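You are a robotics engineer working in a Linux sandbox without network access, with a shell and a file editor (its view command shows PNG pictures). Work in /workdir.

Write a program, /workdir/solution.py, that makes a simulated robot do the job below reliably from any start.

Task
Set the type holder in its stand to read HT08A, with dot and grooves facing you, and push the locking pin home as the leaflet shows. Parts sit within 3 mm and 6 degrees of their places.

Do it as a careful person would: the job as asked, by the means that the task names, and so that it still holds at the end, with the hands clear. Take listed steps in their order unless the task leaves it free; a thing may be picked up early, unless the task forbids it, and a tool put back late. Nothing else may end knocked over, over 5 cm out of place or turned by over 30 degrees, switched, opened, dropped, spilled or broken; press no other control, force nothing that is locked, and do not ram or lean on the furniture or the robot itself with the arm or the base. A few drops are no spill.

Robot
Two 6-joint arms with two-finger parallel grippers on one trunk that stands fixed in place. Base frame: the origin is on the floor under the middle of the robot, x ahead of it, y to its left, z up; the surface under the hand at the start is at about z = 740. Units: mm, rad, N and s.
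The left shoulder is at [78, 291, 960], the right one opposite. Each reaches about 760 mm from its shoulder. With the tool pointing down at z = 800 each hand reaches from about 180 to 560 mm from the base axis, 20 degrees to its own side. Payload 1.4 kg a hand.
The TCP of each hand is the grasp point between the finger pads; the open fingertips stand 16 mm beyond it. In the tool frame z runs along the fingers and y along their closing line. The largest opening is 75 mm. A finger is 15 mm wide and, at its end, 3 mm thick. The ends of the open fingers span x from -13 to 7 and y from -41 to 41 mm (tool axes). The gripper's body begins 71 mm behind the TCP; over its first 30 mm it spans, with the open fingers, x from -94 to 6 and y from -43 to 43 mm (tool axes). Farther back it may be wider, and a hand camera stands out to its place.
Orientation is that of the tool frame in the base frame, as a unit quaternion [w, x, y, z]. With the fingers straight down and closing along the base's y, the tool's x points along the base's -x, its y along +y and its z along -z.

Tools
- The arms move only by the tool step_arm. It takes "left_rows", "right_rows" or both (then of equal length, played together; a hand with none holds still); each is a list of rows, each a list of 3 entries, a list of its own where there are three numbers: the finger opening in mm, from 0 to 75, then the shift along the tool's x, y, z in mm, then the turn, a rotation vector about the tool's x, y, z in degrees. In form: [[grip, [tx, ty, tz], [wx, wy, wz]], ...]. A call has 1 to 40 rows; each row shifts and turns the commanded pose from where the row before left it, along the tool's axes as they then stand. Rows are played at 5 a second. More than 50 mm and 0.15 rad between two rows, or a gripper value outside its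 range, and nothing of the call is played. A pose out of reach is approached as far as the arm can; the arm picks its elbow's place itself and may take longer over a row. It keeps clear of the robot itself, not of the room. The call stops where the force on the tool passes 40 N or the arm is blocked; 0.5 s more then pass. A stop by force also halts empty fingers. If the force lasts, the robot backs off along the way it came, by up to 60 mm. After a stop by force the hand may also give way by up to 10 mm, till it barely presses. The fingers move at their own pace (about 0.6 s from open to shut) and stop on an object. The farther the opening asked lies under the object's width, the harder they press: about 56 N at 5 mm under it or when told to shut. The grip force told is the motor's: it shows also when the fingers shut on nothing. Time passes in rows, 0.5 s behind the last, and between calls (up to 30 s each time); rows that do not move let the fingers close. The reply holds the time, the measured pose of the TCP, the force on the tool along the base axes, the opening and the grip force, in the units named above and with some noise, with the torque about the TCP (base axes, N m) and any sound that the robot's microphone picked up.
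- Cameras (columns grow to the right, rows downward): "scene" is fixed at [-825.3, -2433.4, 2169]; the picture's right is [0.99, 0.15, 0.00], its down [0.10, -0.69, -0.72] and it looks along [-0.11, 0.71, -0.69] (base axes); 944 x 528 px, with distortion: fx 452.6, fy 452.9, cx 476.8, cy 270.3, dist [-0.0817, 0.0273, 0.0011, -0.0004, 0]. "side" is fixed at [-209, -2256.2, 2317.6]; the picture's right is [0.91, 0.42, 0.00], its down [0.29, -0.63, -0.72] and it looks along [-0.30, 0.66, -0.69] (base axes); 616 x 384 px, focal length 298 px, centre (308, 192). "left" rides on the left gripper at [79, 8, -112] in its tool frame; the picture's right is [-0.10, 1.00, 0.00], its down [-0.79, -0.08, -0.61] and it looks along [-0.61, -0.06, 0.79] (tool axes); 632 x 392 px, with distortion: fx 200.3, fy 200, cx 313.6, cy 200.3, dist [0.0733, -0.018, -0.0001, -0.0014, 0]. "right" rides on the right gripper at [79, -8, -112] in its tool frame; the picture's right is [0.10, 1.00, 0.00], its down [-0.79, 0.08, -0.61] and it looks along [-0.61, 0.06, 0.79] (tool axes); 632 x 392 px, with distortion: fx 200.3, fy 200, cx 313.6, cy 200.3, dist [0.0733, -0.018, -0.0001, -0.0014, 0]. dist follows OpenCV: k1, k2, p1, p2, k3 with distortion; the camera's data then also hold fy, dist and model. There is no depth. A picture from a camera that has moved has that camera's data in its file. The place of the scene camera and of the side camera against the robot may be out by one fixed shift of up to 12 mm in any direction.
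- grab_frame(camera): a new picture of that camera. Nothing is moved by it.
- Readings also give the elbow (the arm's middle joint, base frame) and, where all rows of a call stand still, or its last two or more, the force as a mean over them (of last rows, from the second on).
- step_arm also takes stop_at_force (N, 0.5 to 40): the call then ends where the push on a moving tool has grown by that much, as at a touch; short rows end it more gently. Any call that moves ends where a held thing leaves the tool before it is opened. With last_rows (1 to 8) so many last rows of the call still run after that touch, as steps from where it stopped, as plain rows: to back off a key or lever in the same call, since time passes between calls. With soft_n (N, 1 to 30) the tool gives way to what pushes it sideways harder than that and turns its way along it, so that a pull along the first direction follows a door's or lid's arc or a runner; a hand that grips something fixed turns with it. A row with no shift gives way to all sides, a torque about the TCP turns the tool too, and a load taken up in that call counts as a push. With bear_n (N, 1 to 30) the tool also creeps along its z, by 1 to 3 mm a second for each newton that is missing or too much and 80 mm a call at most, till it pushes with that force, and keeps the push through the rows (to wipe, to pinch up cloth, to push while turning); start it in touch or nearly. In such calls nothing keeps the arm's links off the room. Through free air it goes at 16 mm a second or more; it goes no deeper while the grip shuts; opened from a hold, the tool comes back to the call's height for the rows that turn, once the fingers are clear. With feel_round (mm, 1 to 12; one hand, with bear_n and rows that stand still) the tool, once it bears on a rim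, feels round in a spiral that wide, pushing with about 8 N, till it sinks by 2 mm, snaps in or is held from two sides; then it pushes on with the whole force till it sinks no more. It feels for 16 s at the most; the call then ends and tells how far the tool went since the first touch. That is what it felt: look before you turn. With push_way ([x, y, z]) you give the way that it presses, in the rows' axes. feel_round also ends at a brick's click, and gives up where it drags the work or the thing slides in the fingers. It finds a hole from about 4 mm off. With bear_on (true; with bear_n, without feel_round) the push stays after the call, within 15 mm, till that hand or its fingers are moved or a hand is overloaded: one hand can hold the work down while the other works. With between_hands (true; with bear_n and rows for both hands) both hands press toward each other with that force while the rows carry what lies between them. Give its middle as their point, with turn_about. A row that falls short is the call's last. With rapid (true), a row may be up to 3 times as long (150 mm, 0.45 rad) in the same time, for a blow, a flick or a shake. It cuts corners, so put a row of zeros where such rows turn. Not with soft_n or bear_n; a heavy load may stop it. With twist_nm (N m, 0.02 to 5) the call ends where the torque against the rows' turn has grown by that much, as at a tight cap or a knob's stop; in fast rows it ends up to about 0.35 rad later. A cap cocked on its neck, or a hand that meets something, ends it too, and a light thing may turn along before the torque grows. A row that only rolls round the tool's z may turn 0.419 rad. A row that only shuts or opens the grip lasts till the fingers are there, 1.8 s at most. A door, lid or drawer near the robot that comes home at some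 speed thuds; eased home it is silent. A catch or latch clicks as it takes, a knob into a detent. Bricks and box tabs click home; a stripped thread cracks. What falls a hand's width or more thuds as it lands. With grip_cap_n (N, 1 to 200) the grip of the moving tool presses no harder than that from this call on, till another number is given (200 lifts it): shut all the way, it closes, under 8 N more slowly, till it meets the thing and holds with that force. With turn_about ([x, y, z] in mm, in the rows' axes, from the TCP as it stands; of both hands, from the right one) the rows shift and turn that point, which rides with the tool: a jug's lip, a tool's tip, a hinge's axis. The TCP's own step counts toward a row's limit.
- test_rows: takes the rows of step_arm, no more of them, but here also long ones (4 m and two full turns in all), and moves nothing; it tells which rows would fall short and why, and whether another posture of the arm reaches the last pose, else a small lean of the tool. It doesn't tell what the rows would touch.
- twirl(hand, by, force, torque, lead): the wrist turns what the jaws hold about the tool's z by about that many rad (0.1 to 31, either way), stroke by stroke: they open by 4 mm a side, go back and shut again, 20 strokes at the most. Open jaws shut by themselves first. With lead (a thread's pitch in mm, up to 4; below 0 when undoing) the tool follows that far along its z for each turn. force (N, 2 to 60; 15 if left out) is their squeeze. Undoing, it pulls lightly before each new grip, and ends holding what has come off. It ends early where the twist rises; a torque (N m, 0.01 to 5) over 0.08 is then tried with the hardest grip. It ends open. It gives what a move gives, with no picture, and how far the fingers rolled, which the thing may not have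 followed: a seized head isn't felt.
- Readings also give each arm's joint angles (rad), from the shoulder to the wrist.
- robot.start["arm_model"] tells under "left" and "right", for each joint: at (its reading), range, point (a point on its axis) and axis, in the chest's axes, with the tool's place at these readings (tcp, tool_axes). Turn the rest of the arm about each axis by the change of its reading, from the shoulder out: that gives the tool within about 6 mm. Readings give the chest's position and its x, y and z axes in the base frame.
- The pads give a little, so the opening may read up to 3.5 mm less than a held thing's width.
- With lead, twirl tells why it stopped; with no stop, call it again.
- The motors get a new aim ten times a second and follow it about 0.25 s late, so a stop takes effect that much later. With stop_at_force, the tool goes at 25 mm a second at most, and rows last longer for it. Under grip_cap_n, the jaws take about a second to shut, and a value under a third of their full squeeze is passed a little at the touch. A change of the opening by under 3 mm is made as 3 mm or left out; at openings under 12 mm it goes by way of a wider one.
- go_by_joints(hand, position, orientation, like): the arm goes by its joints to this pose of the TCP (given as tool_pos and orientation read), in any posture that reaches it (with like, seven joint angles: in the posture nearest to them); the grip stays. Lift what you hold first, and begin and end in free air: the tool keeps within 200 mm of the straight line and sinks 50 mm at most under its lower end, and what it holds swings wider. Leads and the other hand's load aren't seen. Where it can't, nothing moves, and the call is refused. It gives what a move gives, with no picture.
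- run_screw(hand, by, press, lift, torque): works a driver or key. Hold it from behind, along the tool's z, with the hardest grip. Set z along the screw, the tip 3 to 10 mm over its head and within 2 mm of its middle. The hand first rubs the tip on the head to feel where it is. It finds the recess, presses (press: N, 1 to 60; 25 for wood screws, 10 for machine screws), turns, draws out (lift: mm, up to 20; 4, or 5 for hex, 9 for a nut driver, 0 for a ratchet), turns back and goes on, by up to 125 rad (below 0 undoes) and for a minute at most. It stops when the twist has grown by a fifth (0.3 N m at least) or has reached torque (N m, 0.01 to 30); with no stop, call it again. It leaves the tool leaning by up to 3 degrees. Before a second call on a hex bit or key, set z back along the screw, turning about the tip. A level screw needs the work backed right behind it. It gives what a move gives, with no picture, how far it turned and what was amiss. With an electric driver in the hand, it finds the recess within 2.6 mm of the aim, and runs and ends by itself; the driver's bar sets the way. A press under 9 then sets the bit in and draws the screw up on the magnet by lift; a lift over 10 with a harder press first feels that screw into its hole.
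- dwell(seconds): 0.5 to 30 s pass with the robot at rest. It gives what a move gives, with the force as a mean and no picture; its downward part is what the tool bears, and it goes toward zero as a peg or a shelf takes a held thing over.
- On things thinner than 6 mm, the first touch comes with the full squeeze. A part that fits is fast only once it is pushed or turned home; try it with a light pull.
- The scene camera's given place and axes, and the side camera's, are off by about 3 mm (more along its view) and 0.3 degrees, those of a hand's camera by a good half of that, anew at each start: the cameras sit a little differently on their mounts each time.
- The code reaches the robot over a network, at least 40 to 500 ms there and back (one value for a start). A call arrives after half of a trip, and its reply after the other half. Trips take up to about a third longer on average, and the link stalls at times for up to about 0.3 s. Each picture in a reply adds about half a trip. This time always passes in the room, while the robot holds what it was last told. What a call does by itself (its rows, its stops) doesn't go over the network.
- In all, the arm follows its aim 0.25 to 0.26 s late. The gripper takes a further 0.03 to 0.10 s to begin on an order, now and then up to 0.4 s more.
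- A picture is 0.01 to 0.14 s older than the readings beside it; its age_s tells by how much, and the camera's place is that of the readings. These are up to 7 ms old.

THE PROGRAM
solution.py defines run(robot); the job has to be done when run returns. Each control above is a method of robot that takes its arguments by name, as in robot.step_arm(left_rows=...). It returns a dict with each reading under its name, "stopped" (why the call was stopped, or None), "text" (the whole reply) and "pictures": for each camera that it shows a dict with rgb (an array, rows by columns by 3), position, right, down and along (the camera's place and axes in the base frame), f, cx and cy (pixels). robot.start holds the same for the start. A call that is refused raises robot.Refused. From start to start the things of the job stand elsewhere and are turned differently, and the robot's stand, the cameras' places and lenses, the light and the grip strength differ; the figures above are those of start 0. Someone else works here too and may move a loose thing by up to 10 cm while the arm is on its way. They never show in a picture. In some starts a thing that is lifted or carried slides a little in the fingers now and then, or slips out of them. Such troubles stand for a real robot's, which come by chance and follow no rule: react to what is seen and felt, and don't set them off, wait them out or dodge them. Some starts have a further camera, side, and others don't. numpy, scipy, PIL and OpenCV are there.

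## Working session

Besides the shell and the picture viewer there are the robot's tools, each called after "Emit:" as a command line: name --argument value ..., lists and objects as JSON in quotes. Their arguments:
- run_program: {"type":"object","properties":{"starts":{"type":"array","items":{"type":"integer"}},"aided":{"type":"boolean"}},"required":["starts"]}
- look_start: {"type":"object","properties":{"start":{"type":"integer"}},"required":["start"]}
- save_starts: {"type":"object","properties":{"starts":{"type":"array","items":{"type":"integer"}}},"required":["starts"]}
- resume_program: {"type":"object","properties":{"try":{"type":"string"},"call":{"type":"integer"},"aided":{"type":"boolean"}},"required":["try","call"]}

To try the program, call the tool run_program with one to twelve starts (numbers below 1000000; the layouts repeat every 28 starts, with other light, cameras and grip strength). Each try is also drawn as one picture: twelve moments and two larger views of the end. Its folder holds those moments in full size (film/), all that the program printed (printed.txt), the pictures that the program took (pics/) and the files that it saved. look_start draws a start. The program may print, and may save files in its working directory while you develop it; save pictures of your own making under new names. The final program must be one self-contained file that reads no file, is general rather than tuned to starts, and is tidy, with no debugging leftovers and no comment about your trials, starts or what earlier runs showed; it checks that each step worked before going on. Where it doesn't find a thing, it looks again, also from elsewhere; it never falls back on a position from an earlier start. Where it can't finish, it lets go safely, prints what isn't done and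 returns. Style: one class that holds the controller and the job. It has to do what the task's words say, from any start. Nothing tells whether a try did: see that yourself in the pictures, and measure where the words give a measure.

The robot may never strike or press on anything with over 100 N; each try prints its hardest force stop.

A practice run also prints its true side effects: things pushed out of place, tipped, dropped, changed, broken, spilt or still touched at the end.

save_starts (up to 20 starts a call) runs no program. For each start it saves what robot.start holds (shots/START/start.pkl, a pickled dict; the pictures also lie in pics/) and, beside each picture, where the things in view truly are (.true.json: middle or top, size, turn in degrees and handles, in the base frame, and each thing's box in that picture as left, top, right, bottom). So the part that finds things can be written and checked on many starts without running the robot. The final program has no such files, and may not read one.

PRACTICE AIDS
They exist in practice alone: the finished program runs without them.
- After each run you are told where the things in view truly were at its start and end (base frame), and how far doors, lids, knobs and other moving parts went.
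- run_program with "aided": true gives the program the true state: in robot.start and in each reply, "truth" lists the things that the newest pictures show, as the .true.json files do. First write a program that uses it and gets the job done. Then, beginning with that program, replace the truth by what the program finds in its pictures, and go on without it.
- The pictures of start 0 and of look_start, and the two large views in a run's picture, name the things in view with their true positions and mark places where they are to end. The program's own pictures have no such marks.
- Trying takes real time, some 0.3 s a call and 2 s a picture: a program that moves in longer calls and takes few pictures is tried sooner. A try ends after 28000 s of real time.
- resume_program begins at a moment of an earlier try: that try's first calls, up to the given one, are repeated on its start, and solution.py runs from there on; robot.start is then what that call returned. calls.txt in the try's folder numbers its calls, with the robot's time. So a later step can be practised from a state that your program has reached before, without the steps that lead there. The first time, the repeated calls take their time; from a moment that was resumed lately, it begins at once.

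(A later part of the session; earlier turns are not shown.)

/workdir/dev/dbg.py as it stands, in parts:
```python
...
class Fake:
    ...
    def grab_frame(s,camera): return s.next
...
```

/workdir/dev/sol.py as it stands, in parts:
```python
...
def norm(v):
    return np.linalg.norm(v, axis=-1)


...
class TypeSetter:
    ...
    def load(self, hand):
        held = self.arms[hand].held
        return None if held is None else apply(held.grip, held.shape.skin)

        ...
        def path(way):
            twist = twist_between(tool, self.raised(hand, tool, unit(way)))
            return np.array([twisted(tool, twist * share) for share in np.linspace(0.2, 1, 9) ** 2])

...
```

View /workdir/pics/ends.png

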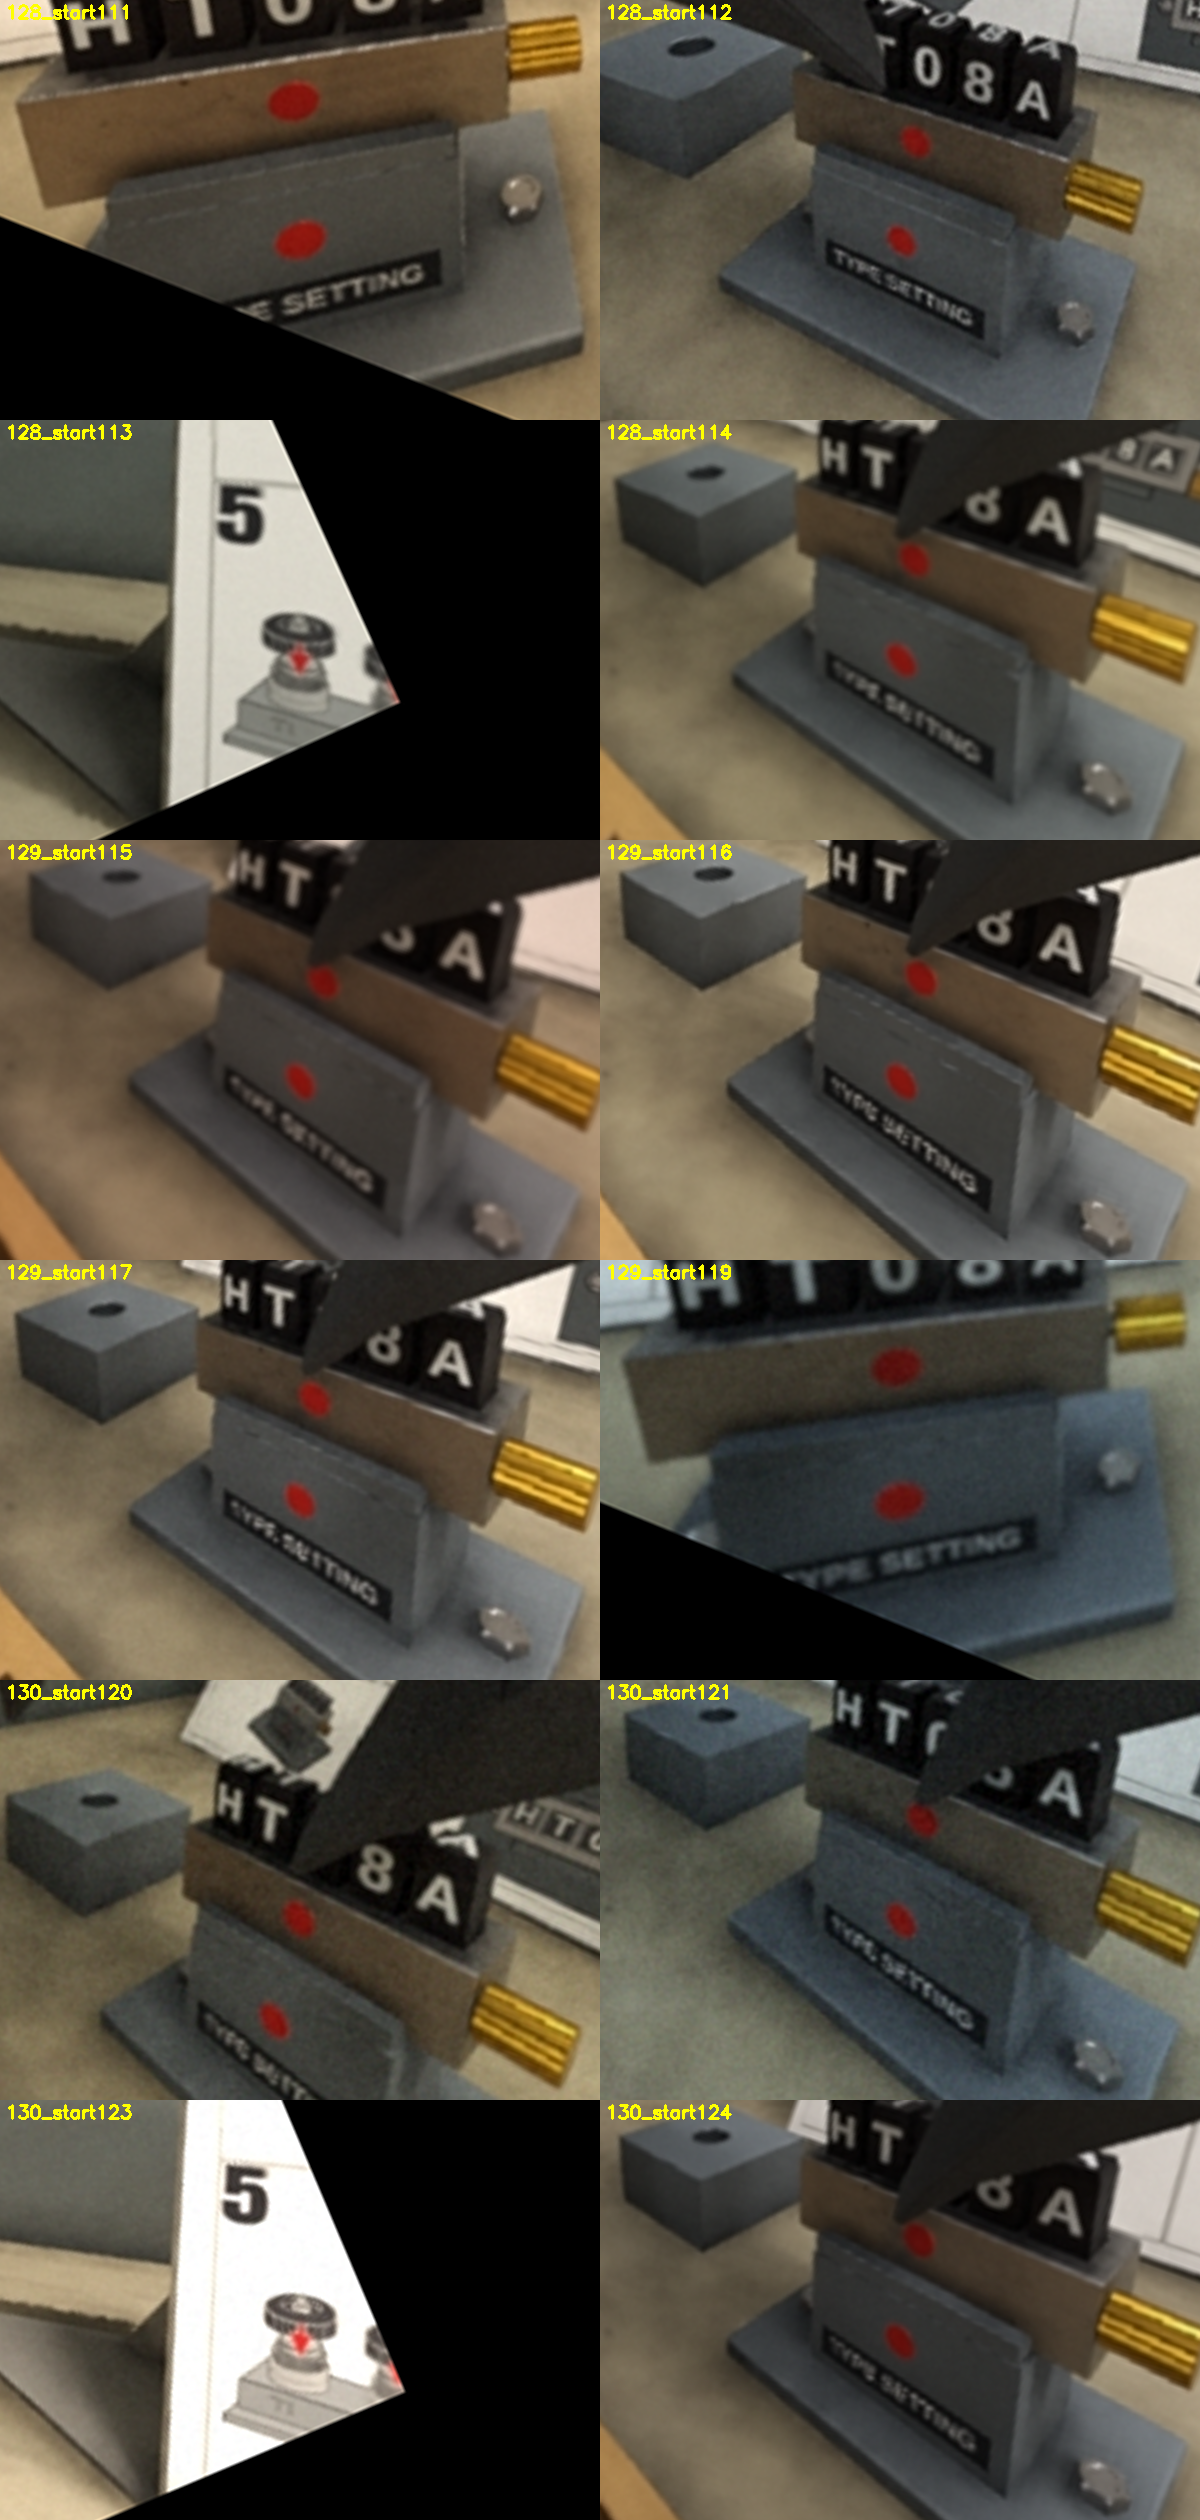

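View /workdir/runs/130_start121/film.png

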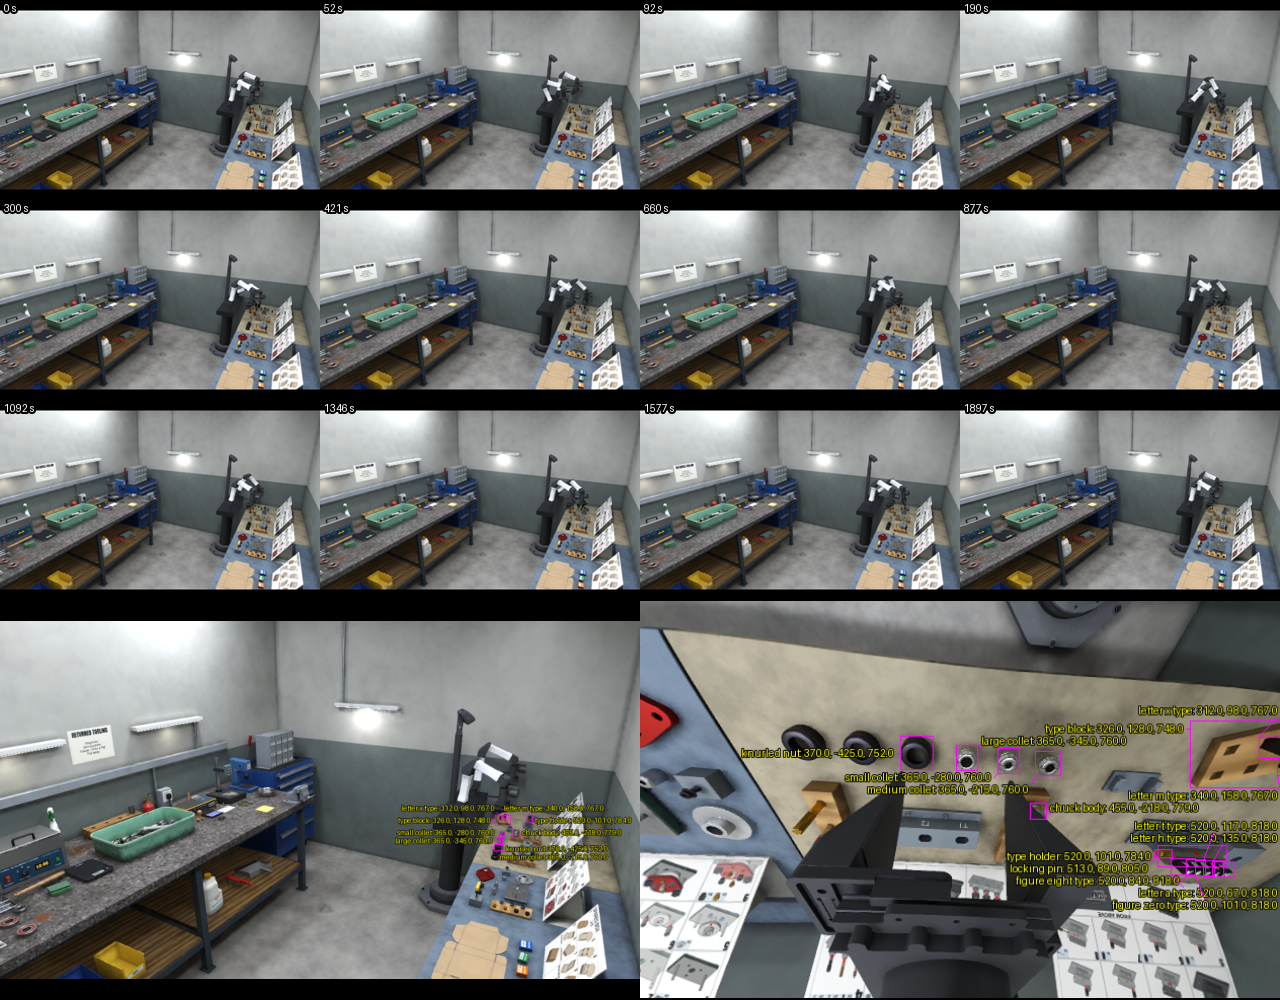

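```bash
cd /workdir && awk '$1>=255 && $1<=280' runs/130_start121/calls.txt | tr '\n' ';'; echo; ls runs/130_start121/pics | grep png | tr '\n' ' ' | cut -c1-1500; cat runs/130_start121/pics/$(ls runs/130_start121/pics | grep json | head -1) | cut -c1-400
```

```text
255 520.1 s step_arm;256 521.2 s step_arm;257 522.3 s step_arm;258 524.4 s step_arm;259 526.1 s step_arm;260 527.6 s step_arm;261 528.9 s step_arm;262 530.0 s step_arm;263 532.9 s step_arm;264 534.6 s step_arm;265 544.3 s step_arm;266 544.5 s grab_frame;267 546.4 s step_arm;268 546.6 s grab_frame;269 548.9 s step_arm;270 550.0 s step_arm;271 551.1 s step_arm;272 552.2 s step_arm;273 553.7 s step_arm;274 554.8 s step_arm;275 556.4 s step_arm;276 557.5 s step_arm;277 560.4 s step_arm;278 561.7 s step_arm;279 562.7 s go_by_joints;280 567.0 s step_arm;
000_left.png 000_right.png 000_scene.png 000_side.png 005_right.png 009_right.png 013_right.png 017_right.png 021_right.png 025_right.png 029_right.png 032_right.png 036_right.png 041_left.png 045_left.png 049_left.png 052_left.png 056_left.png 060_left.png 064_left.png 068_left.png 072_left.png 075_left.png 079_left.png 082_right.png 084_right.png 098_right.png 101_left.png 119_left.png 121_left.png 136_left.png 138_right.png 140_left.png 141_right.png 159_left.png 163_left.png 166_left.png 168_left.png 181_left.png 183_right.png 185_left.png 186_right.png 204_left.png 207_left.png 210_left.png 212_left.png 225_left.png 240_left.png 242_left.png 260_left.png 262_left.png 264_left.png 266_left.png 268_left.png 270_left.png 273_left.png 275_left.png 277_left.png 290_left.png 306_left.png 308_left.png 322_left.png 324_left.png 326_left.png 327_left.png 329_left.png 331_left.png 334_left.png 336_left.png 339_left.png 341_left.png 344_left.png 346_left.png 348_left.png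 350_left.png 352_left.png 354_left.png 356_left.png 359_left.png 361_left.png 363_left.png 365_left.png 367_left.png 369_left.png 371_left.png 374_left.png 376_left.png 388_left.png 390_right.png 395_left.png 400_left.png 402_right.png 415_left.png 417_left.png 419_left.png 431_left.png 433_left.png 435_left.png 437_left.png 439_left.png 441_left.png 443_left.png 445_left.png 448_left.png 452_right.png 455_right.png 458_right.png 461_right.png 464_right.png 467_right.png 470_right.png 475_left.png 478_left.png 481_
{"position": [225.3, 261.9, 1089.0], "right": [0.1044, 0.9946, 0.0052], "down": [0.7815, -0.0852, 0.6179], "along": [0.615, -0.0605, -0.7862], "f": 200.3, "cx": 313.6, "cy": 200.3, "fy": 200.0, "dist": [0.0733, -0.018, -0.0001, -0.0014, 0], "model": "radial", "age_s": 0.101}
```

```bash
cd /workdir && python3 - <<'E'
import cv2,numpy as np,glob,json,os
d='runs/130_start121/pics/'
F=sorted(f for f in glob.glob(d+'*_left.png') if 205<=int(os.path.basename(f)[:3])<=420)
sel=[f for f in F if int(os.path.basename(f)[:3]) in (212,242,308,324,376,388,395,400,417,419)]
ims=[]
for f in sel:
    im=cv2.imread(f); cv2.putText(im,os.path.basename(f),(5,20),0,0.7,(0,255,255),2); ims.append(im)
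    print(os.path.basename(f),json.load(open(f[:-3]+'json'))['position'])
while len(ims)%2: ims.append(ims[0]*0)
cv2.imwrite('pics/m.png',np.vstack([np.hstack(ims[i:i+2]) for i in range(0,len(ims),2)]))
E
```

```text
212_left.png [564.4, 311.8, 850.1]
242_left.png [499.4, 266.2, 896.7]
308_left.png [306.0, 366.0, 945.6]
324_left.png [379.0, 401.6, 999.5]
376_left.png [343.3, 285.7, 904.0]
388_left.png [283.2, 426.2, 889.2]
395_left.png [521.4, 288.3, 897.5]
400_left.png [359.6, 275.7, 936.0]
417_left.png [368.1, 383.0, 945.7]
419_left.png [364.7, 380.5, 891.6]
```

View /workdir/pics/m.png

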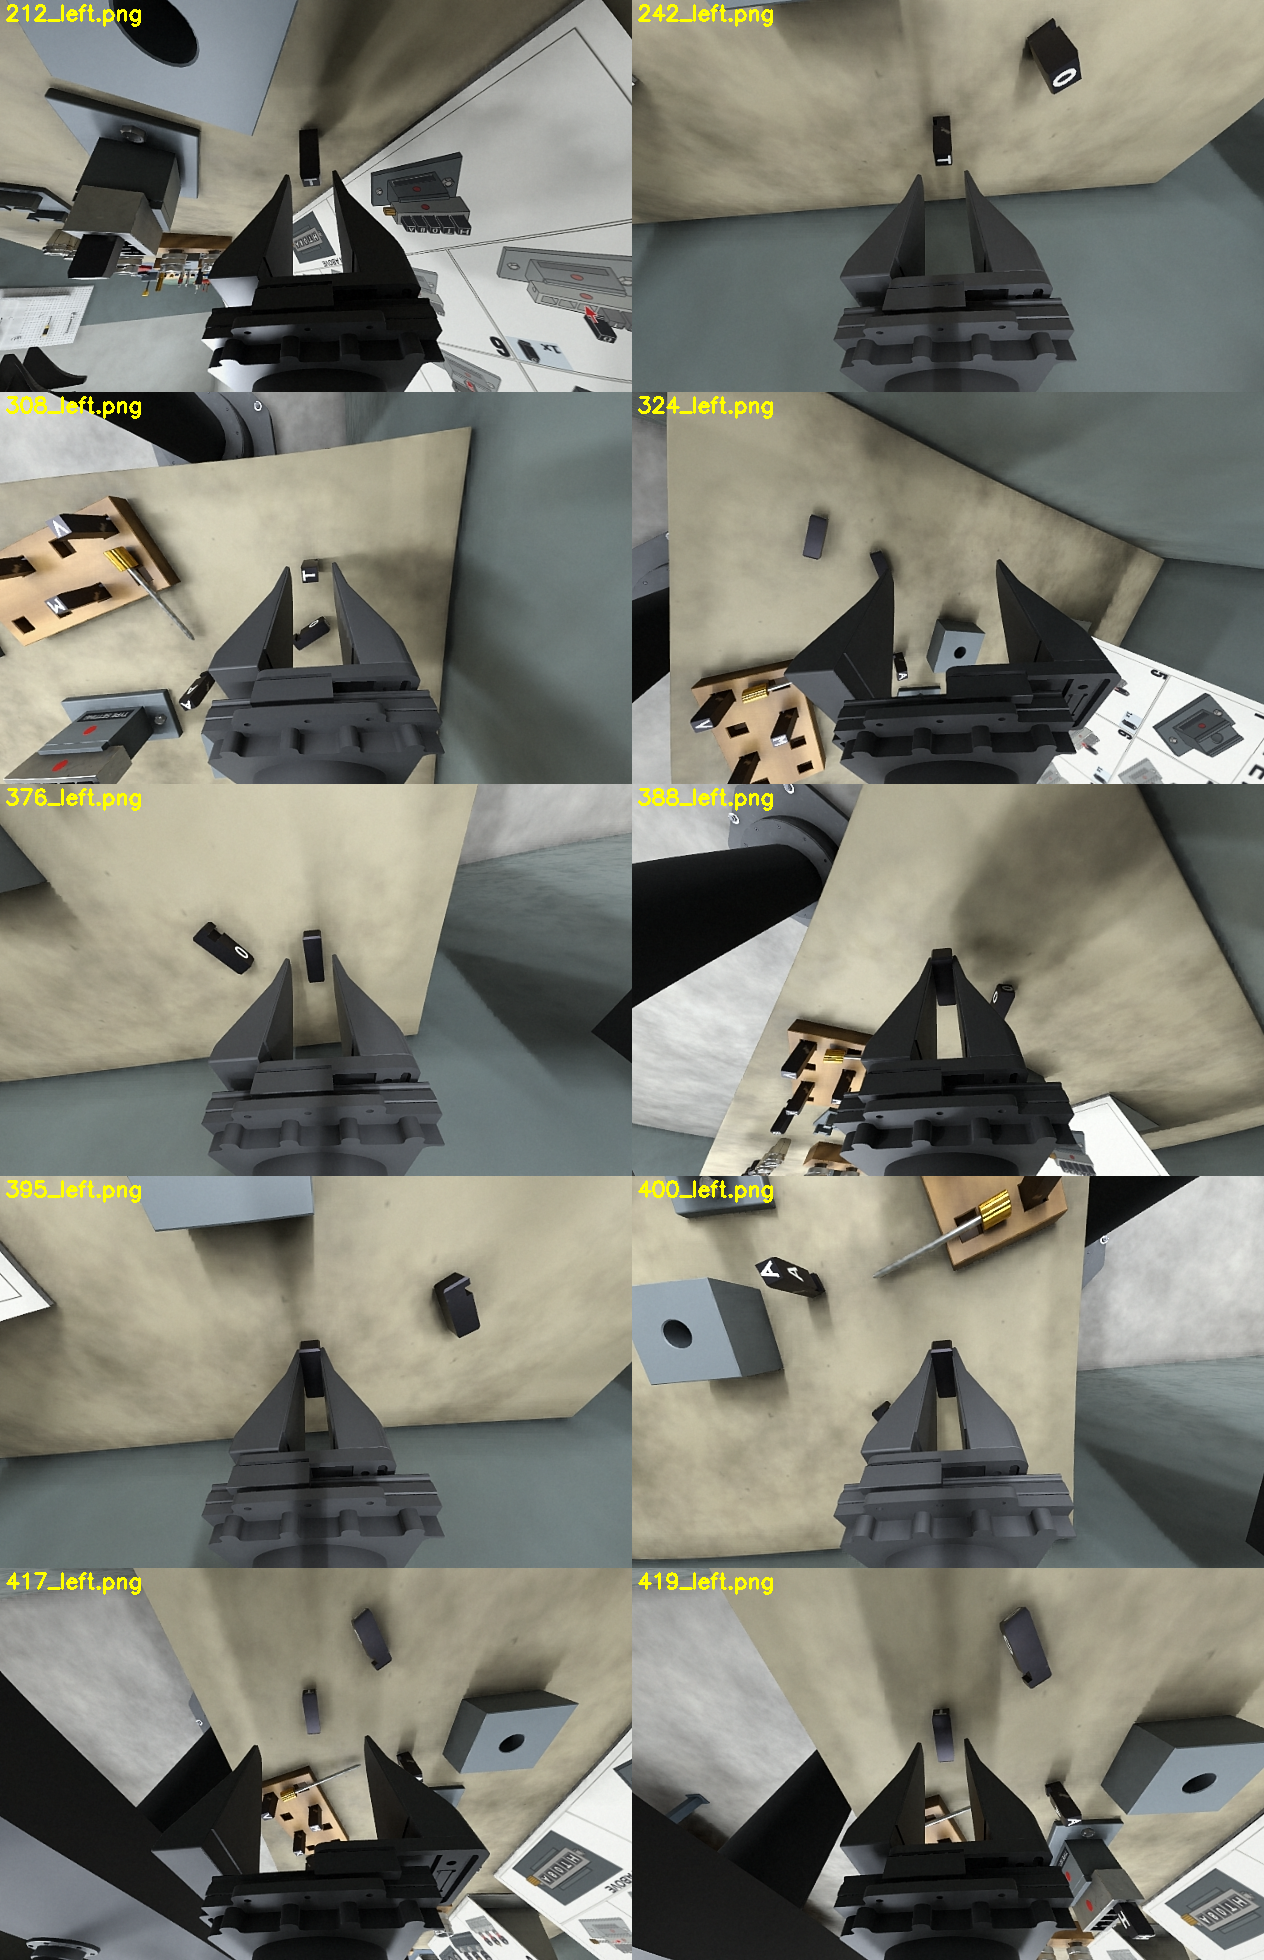

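```bash
cd /workdir && cmp solution.py dev/final_v3.py && cat > solution.py <<'E'
def run(robot):
    print(robot.start["text"][:1500])
    robot.grab_frame(camera="left")
E
python3 - <<'E'
import json,numpy as np
for n in ('306','308'):
    J=json.load(open(f'/workdir/runs/130_start121/pics/{n}_left.json')); print(J)
E
```

```text
{'position': [305.6, 367.4, 972.3], 'right': [0.0388, 0.9974, -0.0606], 'down': [0.9443, -0.0167, 0.3285], 'along': [0.3266, -0.07, -0.9426], 'f': 200.3, 'cx': 313.6, 'cy': 200.3, 'fy': 200.0, 'dist': [0.0733, -0.018, -0.0001, -0.0014, 0], 'model': 'radial', 'age_s': 0.09}
{'position': [306.0, 366.0, 945.6], 'right': [0.037, 0.9974, -0.0617], 'down': [0.9448, -0.0148, 0.3273], 'along': [0.3255, -0.0705, -0.9429], 'f': 200.3, 'cx': 313.6, 'cy': 200.3, 'fy': 200.0, 'dist': [0.0733, -0.018, -0.0001, -0.0014, 0], 'model': 'radial', 'age_s': 0.071}
```

Emit:
resume_program --try "130_start121" --call 275

```text
start 121: the program ran to its end; ended at 557 s after 1 calls; force stops 1, the hardest at 40 N; side effects: none; picture: runs/131_start121/film.png
truly, at the start (base frame, mm): type holder middle [585.0, 56.0, 773.0], turned 51.0 degrees; figure eight type middle [327.0, -11.0, 761.0], turned -52.0 degrees; letter a type middle [470.0, 218.0, 761.0], turned -74.0 degrees; letter h type middle [415.0, -121.0, 761.0], turned -100.0 degrees; figure zero type middle [437.0, 321.0, 761.0], turned -59.0 degrees; letter t type middle [631.0, 192.0, 761.0], turned 34.0 degrees; locking pin middle [366.0, 203.0, 757.0], turned -165.0 degrees; letter v type middle [296.0, 180.0, 767.0], turned -73.0 degrees; large collet middle [365.0, -345.0, 760.0], turned -90.0 degrees; knurled nut middle [370.0, -425.0, 752.0], turned -90.0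 degrees; letter m type middle [353.0, 150.0, 767.0], turned -73.0 degrees; small collet middle [365.0, -280.0, 760.0], turned -90.0 degrees; letter x type middle [323.0, 92.0, 767.0], turned -73.0 degrees; type block middle [338.0, 121.0, 748.0], turned -73.0 degrees; medium collet middle [365.0, -215.0, 760.0], turned -90.0 degrees; chuck body middle [455.0, -218.0, 779.0], turned -90.0 degrees
truly, at the end (base frame, mm): type holder middle [520.0, 100.0, 784.0], turned -89.0 degrees; figure eight type middle [327.0, -11.0, 761.0], turned -52.0 degrees; letter a type middle [470.0, 218.0, 761.0], turned -74.0 degrees; letter h type middle [520.0, 135.0, 818.0], turned -89.0 degrees; figure zero type middle [422.0, 346.0, 747.0], turned 132.0 degrees; letter t type middle [353.0, 364.0, 747.0], turned 176.0 degrees; locking pin middle [366.0, 203.0, 757.0], turned -165.0 degrees; letter v type middle [296.0, 180.0, 767.0], turned -73.0 degrees; large collet middle [365.0, -345.0, 760.0], turned -90.0 degrees; letter m type middle [353.0, 150.0, 767.0], turned -73.0 degrees; knurled nut middle [370.0, -425.0, 752.0], turned -90.0 degrees; small collet middle [365.0, -280.0, 760.0], turned -90.0 degrees; holder block middle [550.0, 250.0, 759.0], turned -90.0 degrees; type block middle [338.0, 121.0, 748.0], turned -73.0 degrees; medium collet middle [365.0, -215.0, 760.0], turned -90.0 degrees; letter x type middle [323.0, 92.0, 767.0], turned -73.0 degrees
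clock: 556.4
left_tool_pos: [345.6, 353.6, 800.9]
left_orientation: [-0.17, -0.012, 0.985, -0.022]
left_ft_force: [1.4, 0.5, 0.1]
left_torque: [-0.04, 0.07, -0.01]
left_width: 6.0
left_grasp_force: 0.1
left_joint angles: [-0.161, 0.761, 0.0, 1.634, 1.091, 1.578, -0.136]
left_elbow: [259.0, 332.1, 1151.0]
right_tool_pos: [311.7, -375.8, 950.6]
right_orientation: [0.001, 0.015, 1.0, 0.002]
right_ft_force: [-0.7, 0.3, 0.4]
right_torque: [0.02, -0.03, 0.02]
right_width: 74.9
right_grasp_force: 0.1
right_joint angles: [-0.257, 0.133, 0.0, 1.801, 1.208, 1.567, -0.227]
right_elbow: [112.9, -314.0, 1222.0]
left joints allow a turn about the tool's z of: [1.92, -2.269]
chest position: [-0.0, -0.1, 960.1]
chest axes: [[1.0, 0.0, 0.0], [0.0, 1.0, 0.0], [0.0, 0.0, 1.0]]
stops so far: 1, the hardest at 40 N
stopped in row 5 (left hand): the force on the tool passed its limit at 40 N (the readings are from after the stop); the commanded pose is now the measured one
```

```bash
cd /workdir && cp dev/final_v3.py solution.py && python3 - <<'E'
import cv2,numpy as np,glob,json,os
d='runs/130_start121/pics/'
F=sorted(glob.glob(d+'*.png'),key=lambda f:int(os.path.basename(f).split('_')[0]))
for f in F[-34:]:
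    J=json.load(open(f[:-3]+'json')); print(os.path.basename(f),J['position'],np.round(J['along'],1))
E
```

```text
774_right.png [227.8, -28.1, 895.4] [ 0.9 -0.3 -0.3]
776_left.png [486.7, 169.3, 960.4] [ 0.1 -0.7 -0.7]
777_right.png [227.8, -28.2, 895.3] [ 0.9 -0.3 -0.3]
793_left.png [519.1, 204.3, 920.2] [-0.  -0.9 -0.5]
796_left.png [377.6, 83.5, 931.1] [ 0.6 -0.6 -0.6]
798_left.png [441.5, 335.5, 915.2] [ 0.2 -0.9 -0.5]
800_left.png [441.2, 333.5, 885.6] [ 0.2 -0.9 -0.5]
810_left.png [485.9, 148.6, 992.0] [ 0.1 -0.7 -0.7]
813_right.png [228.2, -44.7, 899.6] [ 0.9 -0.3 -0.3]
815_left.png [486.4, 147.0, 964.3] [ 0.1 -0.7 -0.7]
816_right.png [228.1, -44.8, 899.4] [ 0.9 -0.3 -0.3]
833_left.png [521.1, 186.2, 929.8] [-0.  -0.9 -0.5]
836_left.png [377.4, 68.5, 930.9] [ 0.6 -0.6 -0.6]
840_right.png [236.4, 112.5, 916.5] [ 0.8  0.4 -0.5]
842_right.png [235.4, 126.7, 867.8] [ 0.8  0.4 -0.5]
859_right.png [511.4, -202.6, 873.5] [-0.   0.9 -0.4]
861_left.png [334.9, 86.3, 918.4] [ 0.9  0.2 -0.4]
864_left.png [505.7, 17.2, 1034.7] [ 0.1  0.3 -0.9]
870_right.png [392.3, -97.3, 847.5] [ 0.9  0.2 -0.4]
873_left.png [508.9, 142.4, 1041.3] [ 0.3 -0.3 -0.9]
876_left.png [331.5, 159.3, 868.5] [ 0.7 -0.7 -0.3]
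887_right.png [392.9, -73.5, 904.3] [ 0.9  0.  -0.4]
889_right.png [393.0, -55.7, 851.9] [ 0.9 -0.  -0.5]
902_right.png [514.5, -203.3, 872.0] [-0.   0.9 -0.4]
904_left.png [338.6, 86.1, 916.9] [ 0.9  0.2 -0.4]
907_left.png [509.5, 17.3, 1031.0] [ 0.1  0.3 -0.9]
909_right.png [515.5, -185.4, 871.6] [-0.   0.9 -0.4]
912_left.png [340.0, 95.4, 914.8] [ 0.9  0.2 -0.4]
915_left.png [519.8, 86.0, 1026.6] [ 0.1  0.1 -1. ]
922_right.png [518.0, -160.4, 873.3] [-0.1  0.9 -0.4]
925_left.png [339.1, 111.5, 914.3] [ 0.9  0.2 -0.4]
928_left.png [520.3, 100.0, 1025.5] [ 0.1  0.1 -1. ]
943_right.png [518.8, -89.8, 877.9] [-0.1  0.9 -0.4]
945_right.png [371.7, 22.8, 904.4] [ 0.7  0.7 -0.3]
```

```bash
cd /workdir && python3 - <<'E'
import cv2,numpy as np,glob,json,os
d='runs/130_start121/pics/'
ims=[]
for n in ('840_right','842_right','859_right','861_left'):
    im=cv2.imread(d+n+'.png'); cv2.putText(im,n,(5,20),0,0.7,(0,255,255),2); ims.append(im)
cv2.imwrite('pics/m.png',np.vstack([np.hstack(ims[i:i+2]) for i in range(0,len(ims),2)]))
E
for r in runs/*_start{9,37,65,93}; do echo $r; done; grep -h "plan pin" runs/*_start{37,65}/log.txt | cut -c1-160
```

```text
runs/018_start9
runs/051_start9
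runs/062_start9
runs/064_start9
runs/086_start37
runs/099_start65
runs/104_start65
runs/106_start65
runs/107_start65
runs/108_start65
runs/114_start93
[344 t638] plan pin right c18.0 o22 [12.    1.37  3.76] x[ 0.9 -0.2 -0.5] z[-0.5 -0.3 -0.8] low [0.0 0.0 0.0]
[389 t745] plan pin right c13.1 o30 [12.    1.37  3.76] x[ 0.9 -0.2 -0.5] z[-0.5 -0.3 -0.8] low [0.0 0.0 0.0]
[389 t745] plan pin right c13.1 o30 [12.    1.37  3.76] x[ 0.9 -0.2 -0.5] z[-0.5 -0.3 -0.8] low [0.0 0.0 0.0]
[389 t745] plan pin right c13.1 o30 [12.    1.37  3.76] x[ 0.9 -0.2 -0.5] z[-0.5 -0.3 -0.8] low [0.0 0.0 0.0]
[444 t839] plan pin right c5.1 oinf [11.62  1.95  4.45] x[ 0.8 -0.2 -0.5] z[-0.5 -0.3 -0.8] low [0.0 0.0 0.0]
[389 t745] plan pin right c13.1 o30 [12.    1.37  3.76] x[ 0.9 -0.2 -0.5] z[-0.5 -0.3 -0.8] low [0.0 0.0 0.0]
[389 t745] plan pin right c13.1 o30 [12.    1.37  3.76] x[ 0.9 -0.2 -0.5] z[-0.5 -0.3 -0.8] low [0.0 0.0 0.0]
```

View /workdir/pics/m.png

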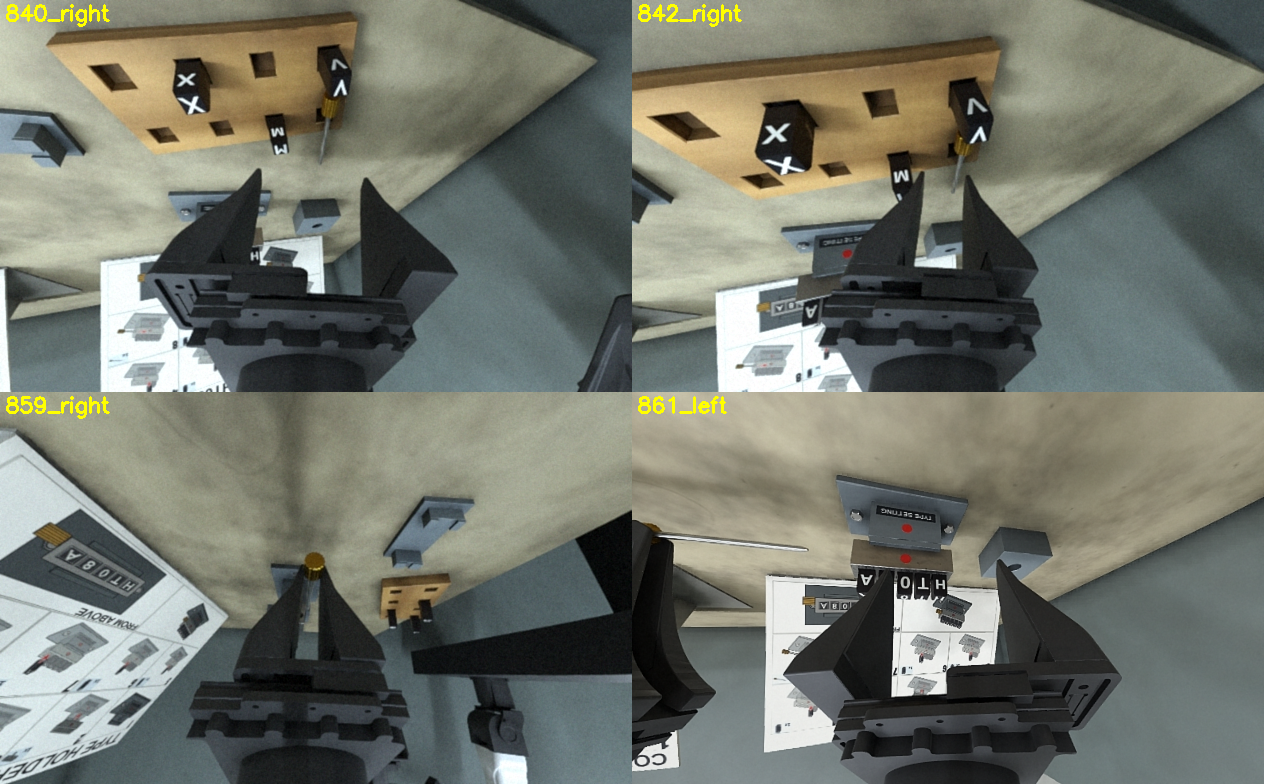

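Emit:
run_program --starts '[125,126,128,129]'

```text
start 125: the program ran to its end; ended at 1862 s after 878 calls; force stops 0; side effects: none; picture: runs/132_start125/film.png
truly, at the start (base frame, mm): type holder middle [481.0, 222.0, 773.0], turned 60.0 degrees; figure eight type middle [446.0, 295.0, 761.0], turned 14.0 degrees; letter a type middle [374.0, 245.0, 761.0], turned -82.0 degrees; letter h type middle [472.0, -67.0, 761.0], turned -46.0 degrees; figure zero type middle [298.0, 29.0, 761.0], turned 75.0 degrees; letter t type middle [457.0, 33.0, 761.0], turned 129.0 degrees; locking pin middle [430.0, -185.0, 745.0], turned 4.0 degrees; letter v type middle [367.0, 169.0, 767.0], turned -90.0 degrees; letter m type middle [413.0, 123.0, 767.0], turned -90.0 degrees; letter x type middle [367.0, 77.0, 767.0], turned -90.0 degrees; type block middle [390.0, 100.0, 748.0], turned -90.0 degrees; pin rest middle [400.0, -95.0, 752.0], turned -90.0 degrees; holder block middle [550.0, 200.0, 759.0], turned -90.0 degrees; medium collet middle [365.0, -265.0, 760.0], turned -90.0 degrees; chuck body middle [455.0, -268.0, 779.0], turned -90.0 degrees; small collet middle [365.0, -330.0, 760.0], turned -90.0 degrees
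truly, at the end (base frame, mm): type holder middle [520.0, 51.0, 784.0], turned -90.0 degrees; figure eight type middle [520.0, 34.0, 818.0], turned -90.0 degrees; letter a type middle [520.0, 17.0, 818.0], turned -91.0 degrees; letter h type middle [520.0, 85.0, 818.0], turned -90.0 degrees; figure zero type middle [520.0, 51.0, 818.0], turned -90.0 degrees; letter t type middle [520.0, 68.0, 818.0], turned -91.0 degrees; locking pin middle [513.0, 39.0, 805.0], turned -89.0 degrees; large collet middle [365.0, -395.0, 760.0], turned -90.0 degrees; small collet middle [365.0, -330.0, 760.0], turned -90.0 degrees; medium collet middle [365.0, -265.0, 760.0], turned -90.0 degrees; knurled nut middle [370.0, -475.0, 752.0], turned -90.0 degrees; chuck body middle [455.0, -268.0, 779.0], turned -90.0 degrees; letter v type middle [367.0, 169.0, 767.0], turned -90.0 degrees; chuck body middle [525.0, -268.0, 779.0], turned -90.0 degrees; letter m type middle [413.0, 123.0, 767.0], turned -90.0 degrees; chuck block middle [525.0, -268.0, 755.0], turned -90.0 degrees
the left arm stopped short: stopped in row 11 (left hand): the held thing left the tool; the commanded pose is now the measured one
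the type 0 is not in the grip
the type 0 is not where it was
the type 0 is not where it was
the left arm stopped short: stopped in row 11 (left hand): the held thing left the tool; the commanded pose is now the measured one
the type 8 is not in the grip
the type 8 is not where it was
the pin didn't go in
The holder reads HT08A and is locked.

start 126: the program ran to its end; ended at 1088 s after 458 calls; force stops 0; side effects: none; picture: runs/132_start126/film.png
truly, at the start (base frame, mm): type holder middle [551.0, 281.0, 773.0], turned -112.0 degrees; figure eight type middle [572.0, 180.0, 761.0], turned -5.0 degrees; letter a type middle [399.0, 73.0, 758.0], turned 58.0 degrees; letter h type middle [460.0, 277.0, 761.0], turned 95.0 degrees; figure zero type middle [467.0, -35.0, 747.0], turned 81.0 degrees; letter t type middle [547.0, 66.0, 761.0], turned 35.0 degrees; locking pin middle [252.0, 151.0, 745.0], turned -47.0 degrees; letter v type middle [317.0, 169.0, 767.0], turned -90.0 degrees; letter x type middle [317.0, 77.0, 767.0], turned -90.0 degrees; pin rest middle [350.0, -95.0, 752.0], turned -90.0 degrees; letter m type middle [363.0, 123.0, 767.0], turned -90.0 degrees; type block middle [340.0, 100.0, 748.0], turned -90.0 degrees; holder block middle [500.0, 200.0, 759.0], turned -90.0 degrees; medium collet middle [315.0, -265.0, 760.0], turned -90.0 degrees; chuck body middle [405.0, -268.0, 779.0], turned -90.0 degrees; chuck body middle [475.0, -268.0, 779.0], turned -90.0 degrees
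truly, at the end (base frame, mm): type holder middle [470.0, 51.0, 784.0], turned -90.0 degrees; figure eight type middle [470.0, 34.0, 818.0], turned -90.0 degrees; letter a type middle [470.0, 17.0, 818.0], turned -90.0 degrees; letter h type middle [470.0, 85.0, 818.0], turned -91.0 degrees; figure zero type middle [470.0, 51.0, 818.0], turned -91.0 degrees; letter t type middle [470.0, 67.0, 818.0], turned -90.0 degrees; locking pin middle [463.0, 40.0, 805.0], turned -90.0 degrees; large collet middle [315.0, -395.0, 760.0], turned -90.0 degrees; small collet middle [315.0, -330.0, 760.0], turned -90.0 degrees; medium collet middle [315.0, -265.0, 760.0], turned -90.0 degrees; chuck body middle [405.0, -268.0, 779.0], turned -90.0 degrees; knurled nut middle [320.0, -475.0, 752.0], turned -90.0 degrees; letter v type middle [317.0, 169.0, 767.0], turned -90.0 degrees; chuck body middle [475.0, -268.0, 779.0], turned -90.0 degrees; chuck block middle [475.0, -268.0, 755.0], turned -90.0 degrees; letter m type middle [363.0, 123.0, 767.0], turned -90.0 degrees
The holder reads HT08A and is locked.

start 128: the program ran to its end; ended at 1436 s after 582 calls; force stops 0; side effects: none; picture: runs/132_start128/film.png
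truly, at the start (base frame, mm): type holder middle [584.0, 310.0, 773.0], turned -48.0 degrees; figure eight type middle [606.0, -61.0, 761.0], turned -100.0 degrees; letter a type middle [418.0, -179.0, 761.0], turned 156.0 degrees; letter h type middle [318.0, 209.0, 761.0], turned -14.0 degrees; figure zero type middle [499.0, 138.0, 761.0], turned 0.0 degrees; letter t type middle [283.0, -56.0, 761.0], turned 145.0 degrees; locking pin middle [496.0, -125.0, 745.0], turned 40.0 degrees; letter v type middle [367.0, 169.0, 767.0], turned -90.0 degrees; letter x type middle [367.0, 77.0, 767.0], turned -90.0 degrees; letter m type middle [413.0, 123.0, 767.0], turned -90.0 degrees; type block middle [390.0, 100.0, 748.0], turned -90.0 degrees; pin rest middle [400.0, -95.0, 752.0], turned -90.0 degrees; medium collet middle [365.0, -265.0, 760.0], turned -90.0 degrees; chuck body middle [455.0, -268.0, 779.0], turned -90.0 degrees; holder block middle [550.0, 200.0, 759.0], turned -90.0 degrees; small collet middle [365.0, -330.0, 760.0], turned -90.0 degrees
truly, at the end (base frame, mm): type holder middle [613.0, 346.0, 753.0], turned -57.0 degrees; figure eight type middle [610.0, -152.0, 761.0], turned -89.0 degrees; letter a type middle [418.0, -179.0, 761.0], turned 156.0 degrees; letter h type middle [318.0, 209.0, 761.0], turned -14.0 degrees; figure zero type middle [426.0, 305.0, 761.0], turned 91.0 degrees; letter t type middle [283.0, -56.0, 761.0], turned 145.0 degrees; locking pin middle [496.0, -125.0, 745.0], turned 40.0 degrees; large collet middle [365.0, -395.0, 760.0], turned -90.0 degrees; small collet middle [365.0, -330.0, 760.0], turned -90.0 degrees; medium collet middle [365.0, -265.0, 760.0], turned -90.0 degrees; knurled nut middle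 [370.0, -475.0, 752.0], turned -90.0 degrees; chuck body middle [455.0, -268.0, 779.0], turned -90.0 degrees; letter v type middle [367.0, 169.0, 767.0], turned -90.0 degrees; chuck body middle [525.0, -268.0, 779.0], turned -90.0 degrees; chuck block middle [525.0, -268.0, 755.0], turned -90.0 degrees; letter m type middle [413.0, 123.0, 767.0], turned -90.0 degrees
the left arm stopped short: stopped in row 8 (left hand): the held thing left the tool; the commanded pose is now the measured one
the holder is not in the grip
no way to grip the holder
no way to grip the holder
no way to grip the holder
no way to grip the holder
no way to grip the holder
no way to grip the holder
no way to grip the holder
no way to grip the holder
no way to grip the holder
no way to grip the holder
no way to grip the holder
no way to grip the holder
no way to grip the holder
no way to grip the holder
no way to grip the holder
no way to grip the holder
no way to grip the holder
no way to grip the holder
no way to grip the holder
the holder is not where it was
no way to grip the holder
Not in place: holder, type H, type T, type 0, type 8, type A, pin

start 129: the program ran to its end; ended at 1054 s after 514 calls; force stops 0; side effects: none; picture: runs/132_start129/film.png
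truly, at the start (base frame, mm): type holder middle [518.0, 135.0, 773.0], turned 86.0 degrees; figure eight type middle [484.0, -120.0, 761.0], turned -135.0 degrees; letter a type middle [463.0, 156.0, 761.0], turned 36.0 degrees; letter h type middle [624.0, 37.0, 761.0], turned 47.0 degrees; figure zero type middle [474.0, 238.0, 761.0], turned -49.0 degrees; letter t type middle [336.0, -163.0, 761.0], turned 159.0 degrees; locking pin middle [506.0, -34.0, 750.0], turned 125.0 degrees; large collet middle [365.0, -395.0, 760.0], turned -90.0 degrees; small collet middle [365.0, -330.0, 760.0], turned -90.0 degrees; knurled nut middle [370.0, -475.0, 752.0], turned -90.0 degrees; medium collet middle [365.0, -265.0, 760.0], turned -90.0 degrees; letter v type middle [367.0, 169.0, 767.0], turned -90.0 degrees; chuck body middle [455.0, -268.0, 779.0], turned -90.0 degrees; letter m type middle [413.0, 123.0, 767.0], turned -90.0 degrees; letter x type middle [367.0, 77.0, 767.0], turned -90.0 degrees; chuck body middle [525.0, -268.0, 779.0], turned -90.0 degrees
truly, at the end (base frame, mm): type holder middle [520.0, 50.0, 784.0], turned -90.0 degrees; figure eight type middle [520.0, 34.0, 818.0], turned -90.0 degrees; letter a type middle [520.0, 17.0, 818.0], turned -90.0 degrees; letter h type middle [520.0, 85.0, 818.0], turned -91.0 degrees; figure zero type middle [520.0, 50.0, 818.0], turned -91.0 degrees; letter t type middle [520.0, 68.0, 818.0], turned -90.0 degrees; locking pin middle [512.0, 39.0, 805.0], turned -90.0 degrees; large collet middle [365.0, -395.0, 760.0], turned -90.0 degrees; small collet middle [365.0, -330.0, 760.0], turned -90.0 degrees; medium collet middle [365.0, -265.0, 760.0], turned -90.0 degrees; knurled nut middle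 [370.0, -475.0, 752.0], turned -90.0 degrees; letter v type middle [367.0, 169.0, 767.0], turned -90.0 degrees; chuck body middle [455.0, -268.0, 779.0], turned -90.0 degrees; letter m type middle [413.0, 123.0, 767.0], turned -90.0 degrees; chuck body middle [525.0, -268.0, 779.0], turned -90.0 degrees; letter x type middle [367.0, 77.0, 767.0], turned -90.0 degrees
no free way back for the right arm
no free way back for the right arm
no free way back for the right arm
The holder reads HT08A and is locked.
```

```bash
cd /workdir && python3 - <<'E'
import cv2,numpy as np,glob,json,os
d='runs/132_start128/pics/'
F=sorted(glob.glob(d+'*.png'),key=lambda f:int(os.path.basename(f).split('_')[0]))
C=[]
for f in F[26:]:
    J=json.load(open(f[:-3]+'json'))
    if 'scene' in f or 'side' in f: continue
    v=np.array([613,346,753])-J['position']; a=v@J['along']/np.linalg.norm(v)
    if a>0.8: C.append((f,np.linalg.norm(v),J['position']))
print(len(C),[(os.path.basename(f),int(r)) for f,r,p in C[:16]])
ims=[]
for f,r,p in C[0:2]+C[-14:-10]:
    im=cv2.imread(f); cv2.putText(im,os.path.basename(f),(5,20),0,0.7,(0,255,255),2); ims.append(im)
cv2.imwrite('pics/m.png',np.vstack([np.hstack(ims[i:i+2]) for i in range(0,len(ims),2)]))
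E
ls dev/ck/run | grep -E '^(16|44|72|100)_' | head -20; grep -n "go_by" runs/132_start128/calls.txt | head -3
```

```text
154 [('101_left.png', 321), ('114_left.png', 210), ('116_left.png', 198), ('133_left.png', 275), ('135_left.png', 271), ('138_left.png', 271), ('139_left.png', 271), ('141_left.png', 291), ('143_left.png', 276), ('151_right.png', 681), ('158_right.png', 502), ('165_right.png', 459), ('168_right.png', 800), ('173_left.png', 490), ('179_left.png', 294), ('193_left.png', 634)]
44_114.3.pkl
44_181.1.pkl
44_223.5.pkl
44_298.8.pkl
44_364.5.pkl
44_418.5.pkl
44_461.6.pkl
44_502.4.pkl
44_533.1.pkl
44_602.5.pkl
44_682.6.pkl
44_760.3.pkl
44_828.9.pkl
44_870.5.pkl
72_1015.1.pkl
72_1040.1.pkl
72_110.8.pkl
72_178.9.pkl
72_225.4.pkl
72_297.5.pkl
105:105 244.3 s go_by_joints
```

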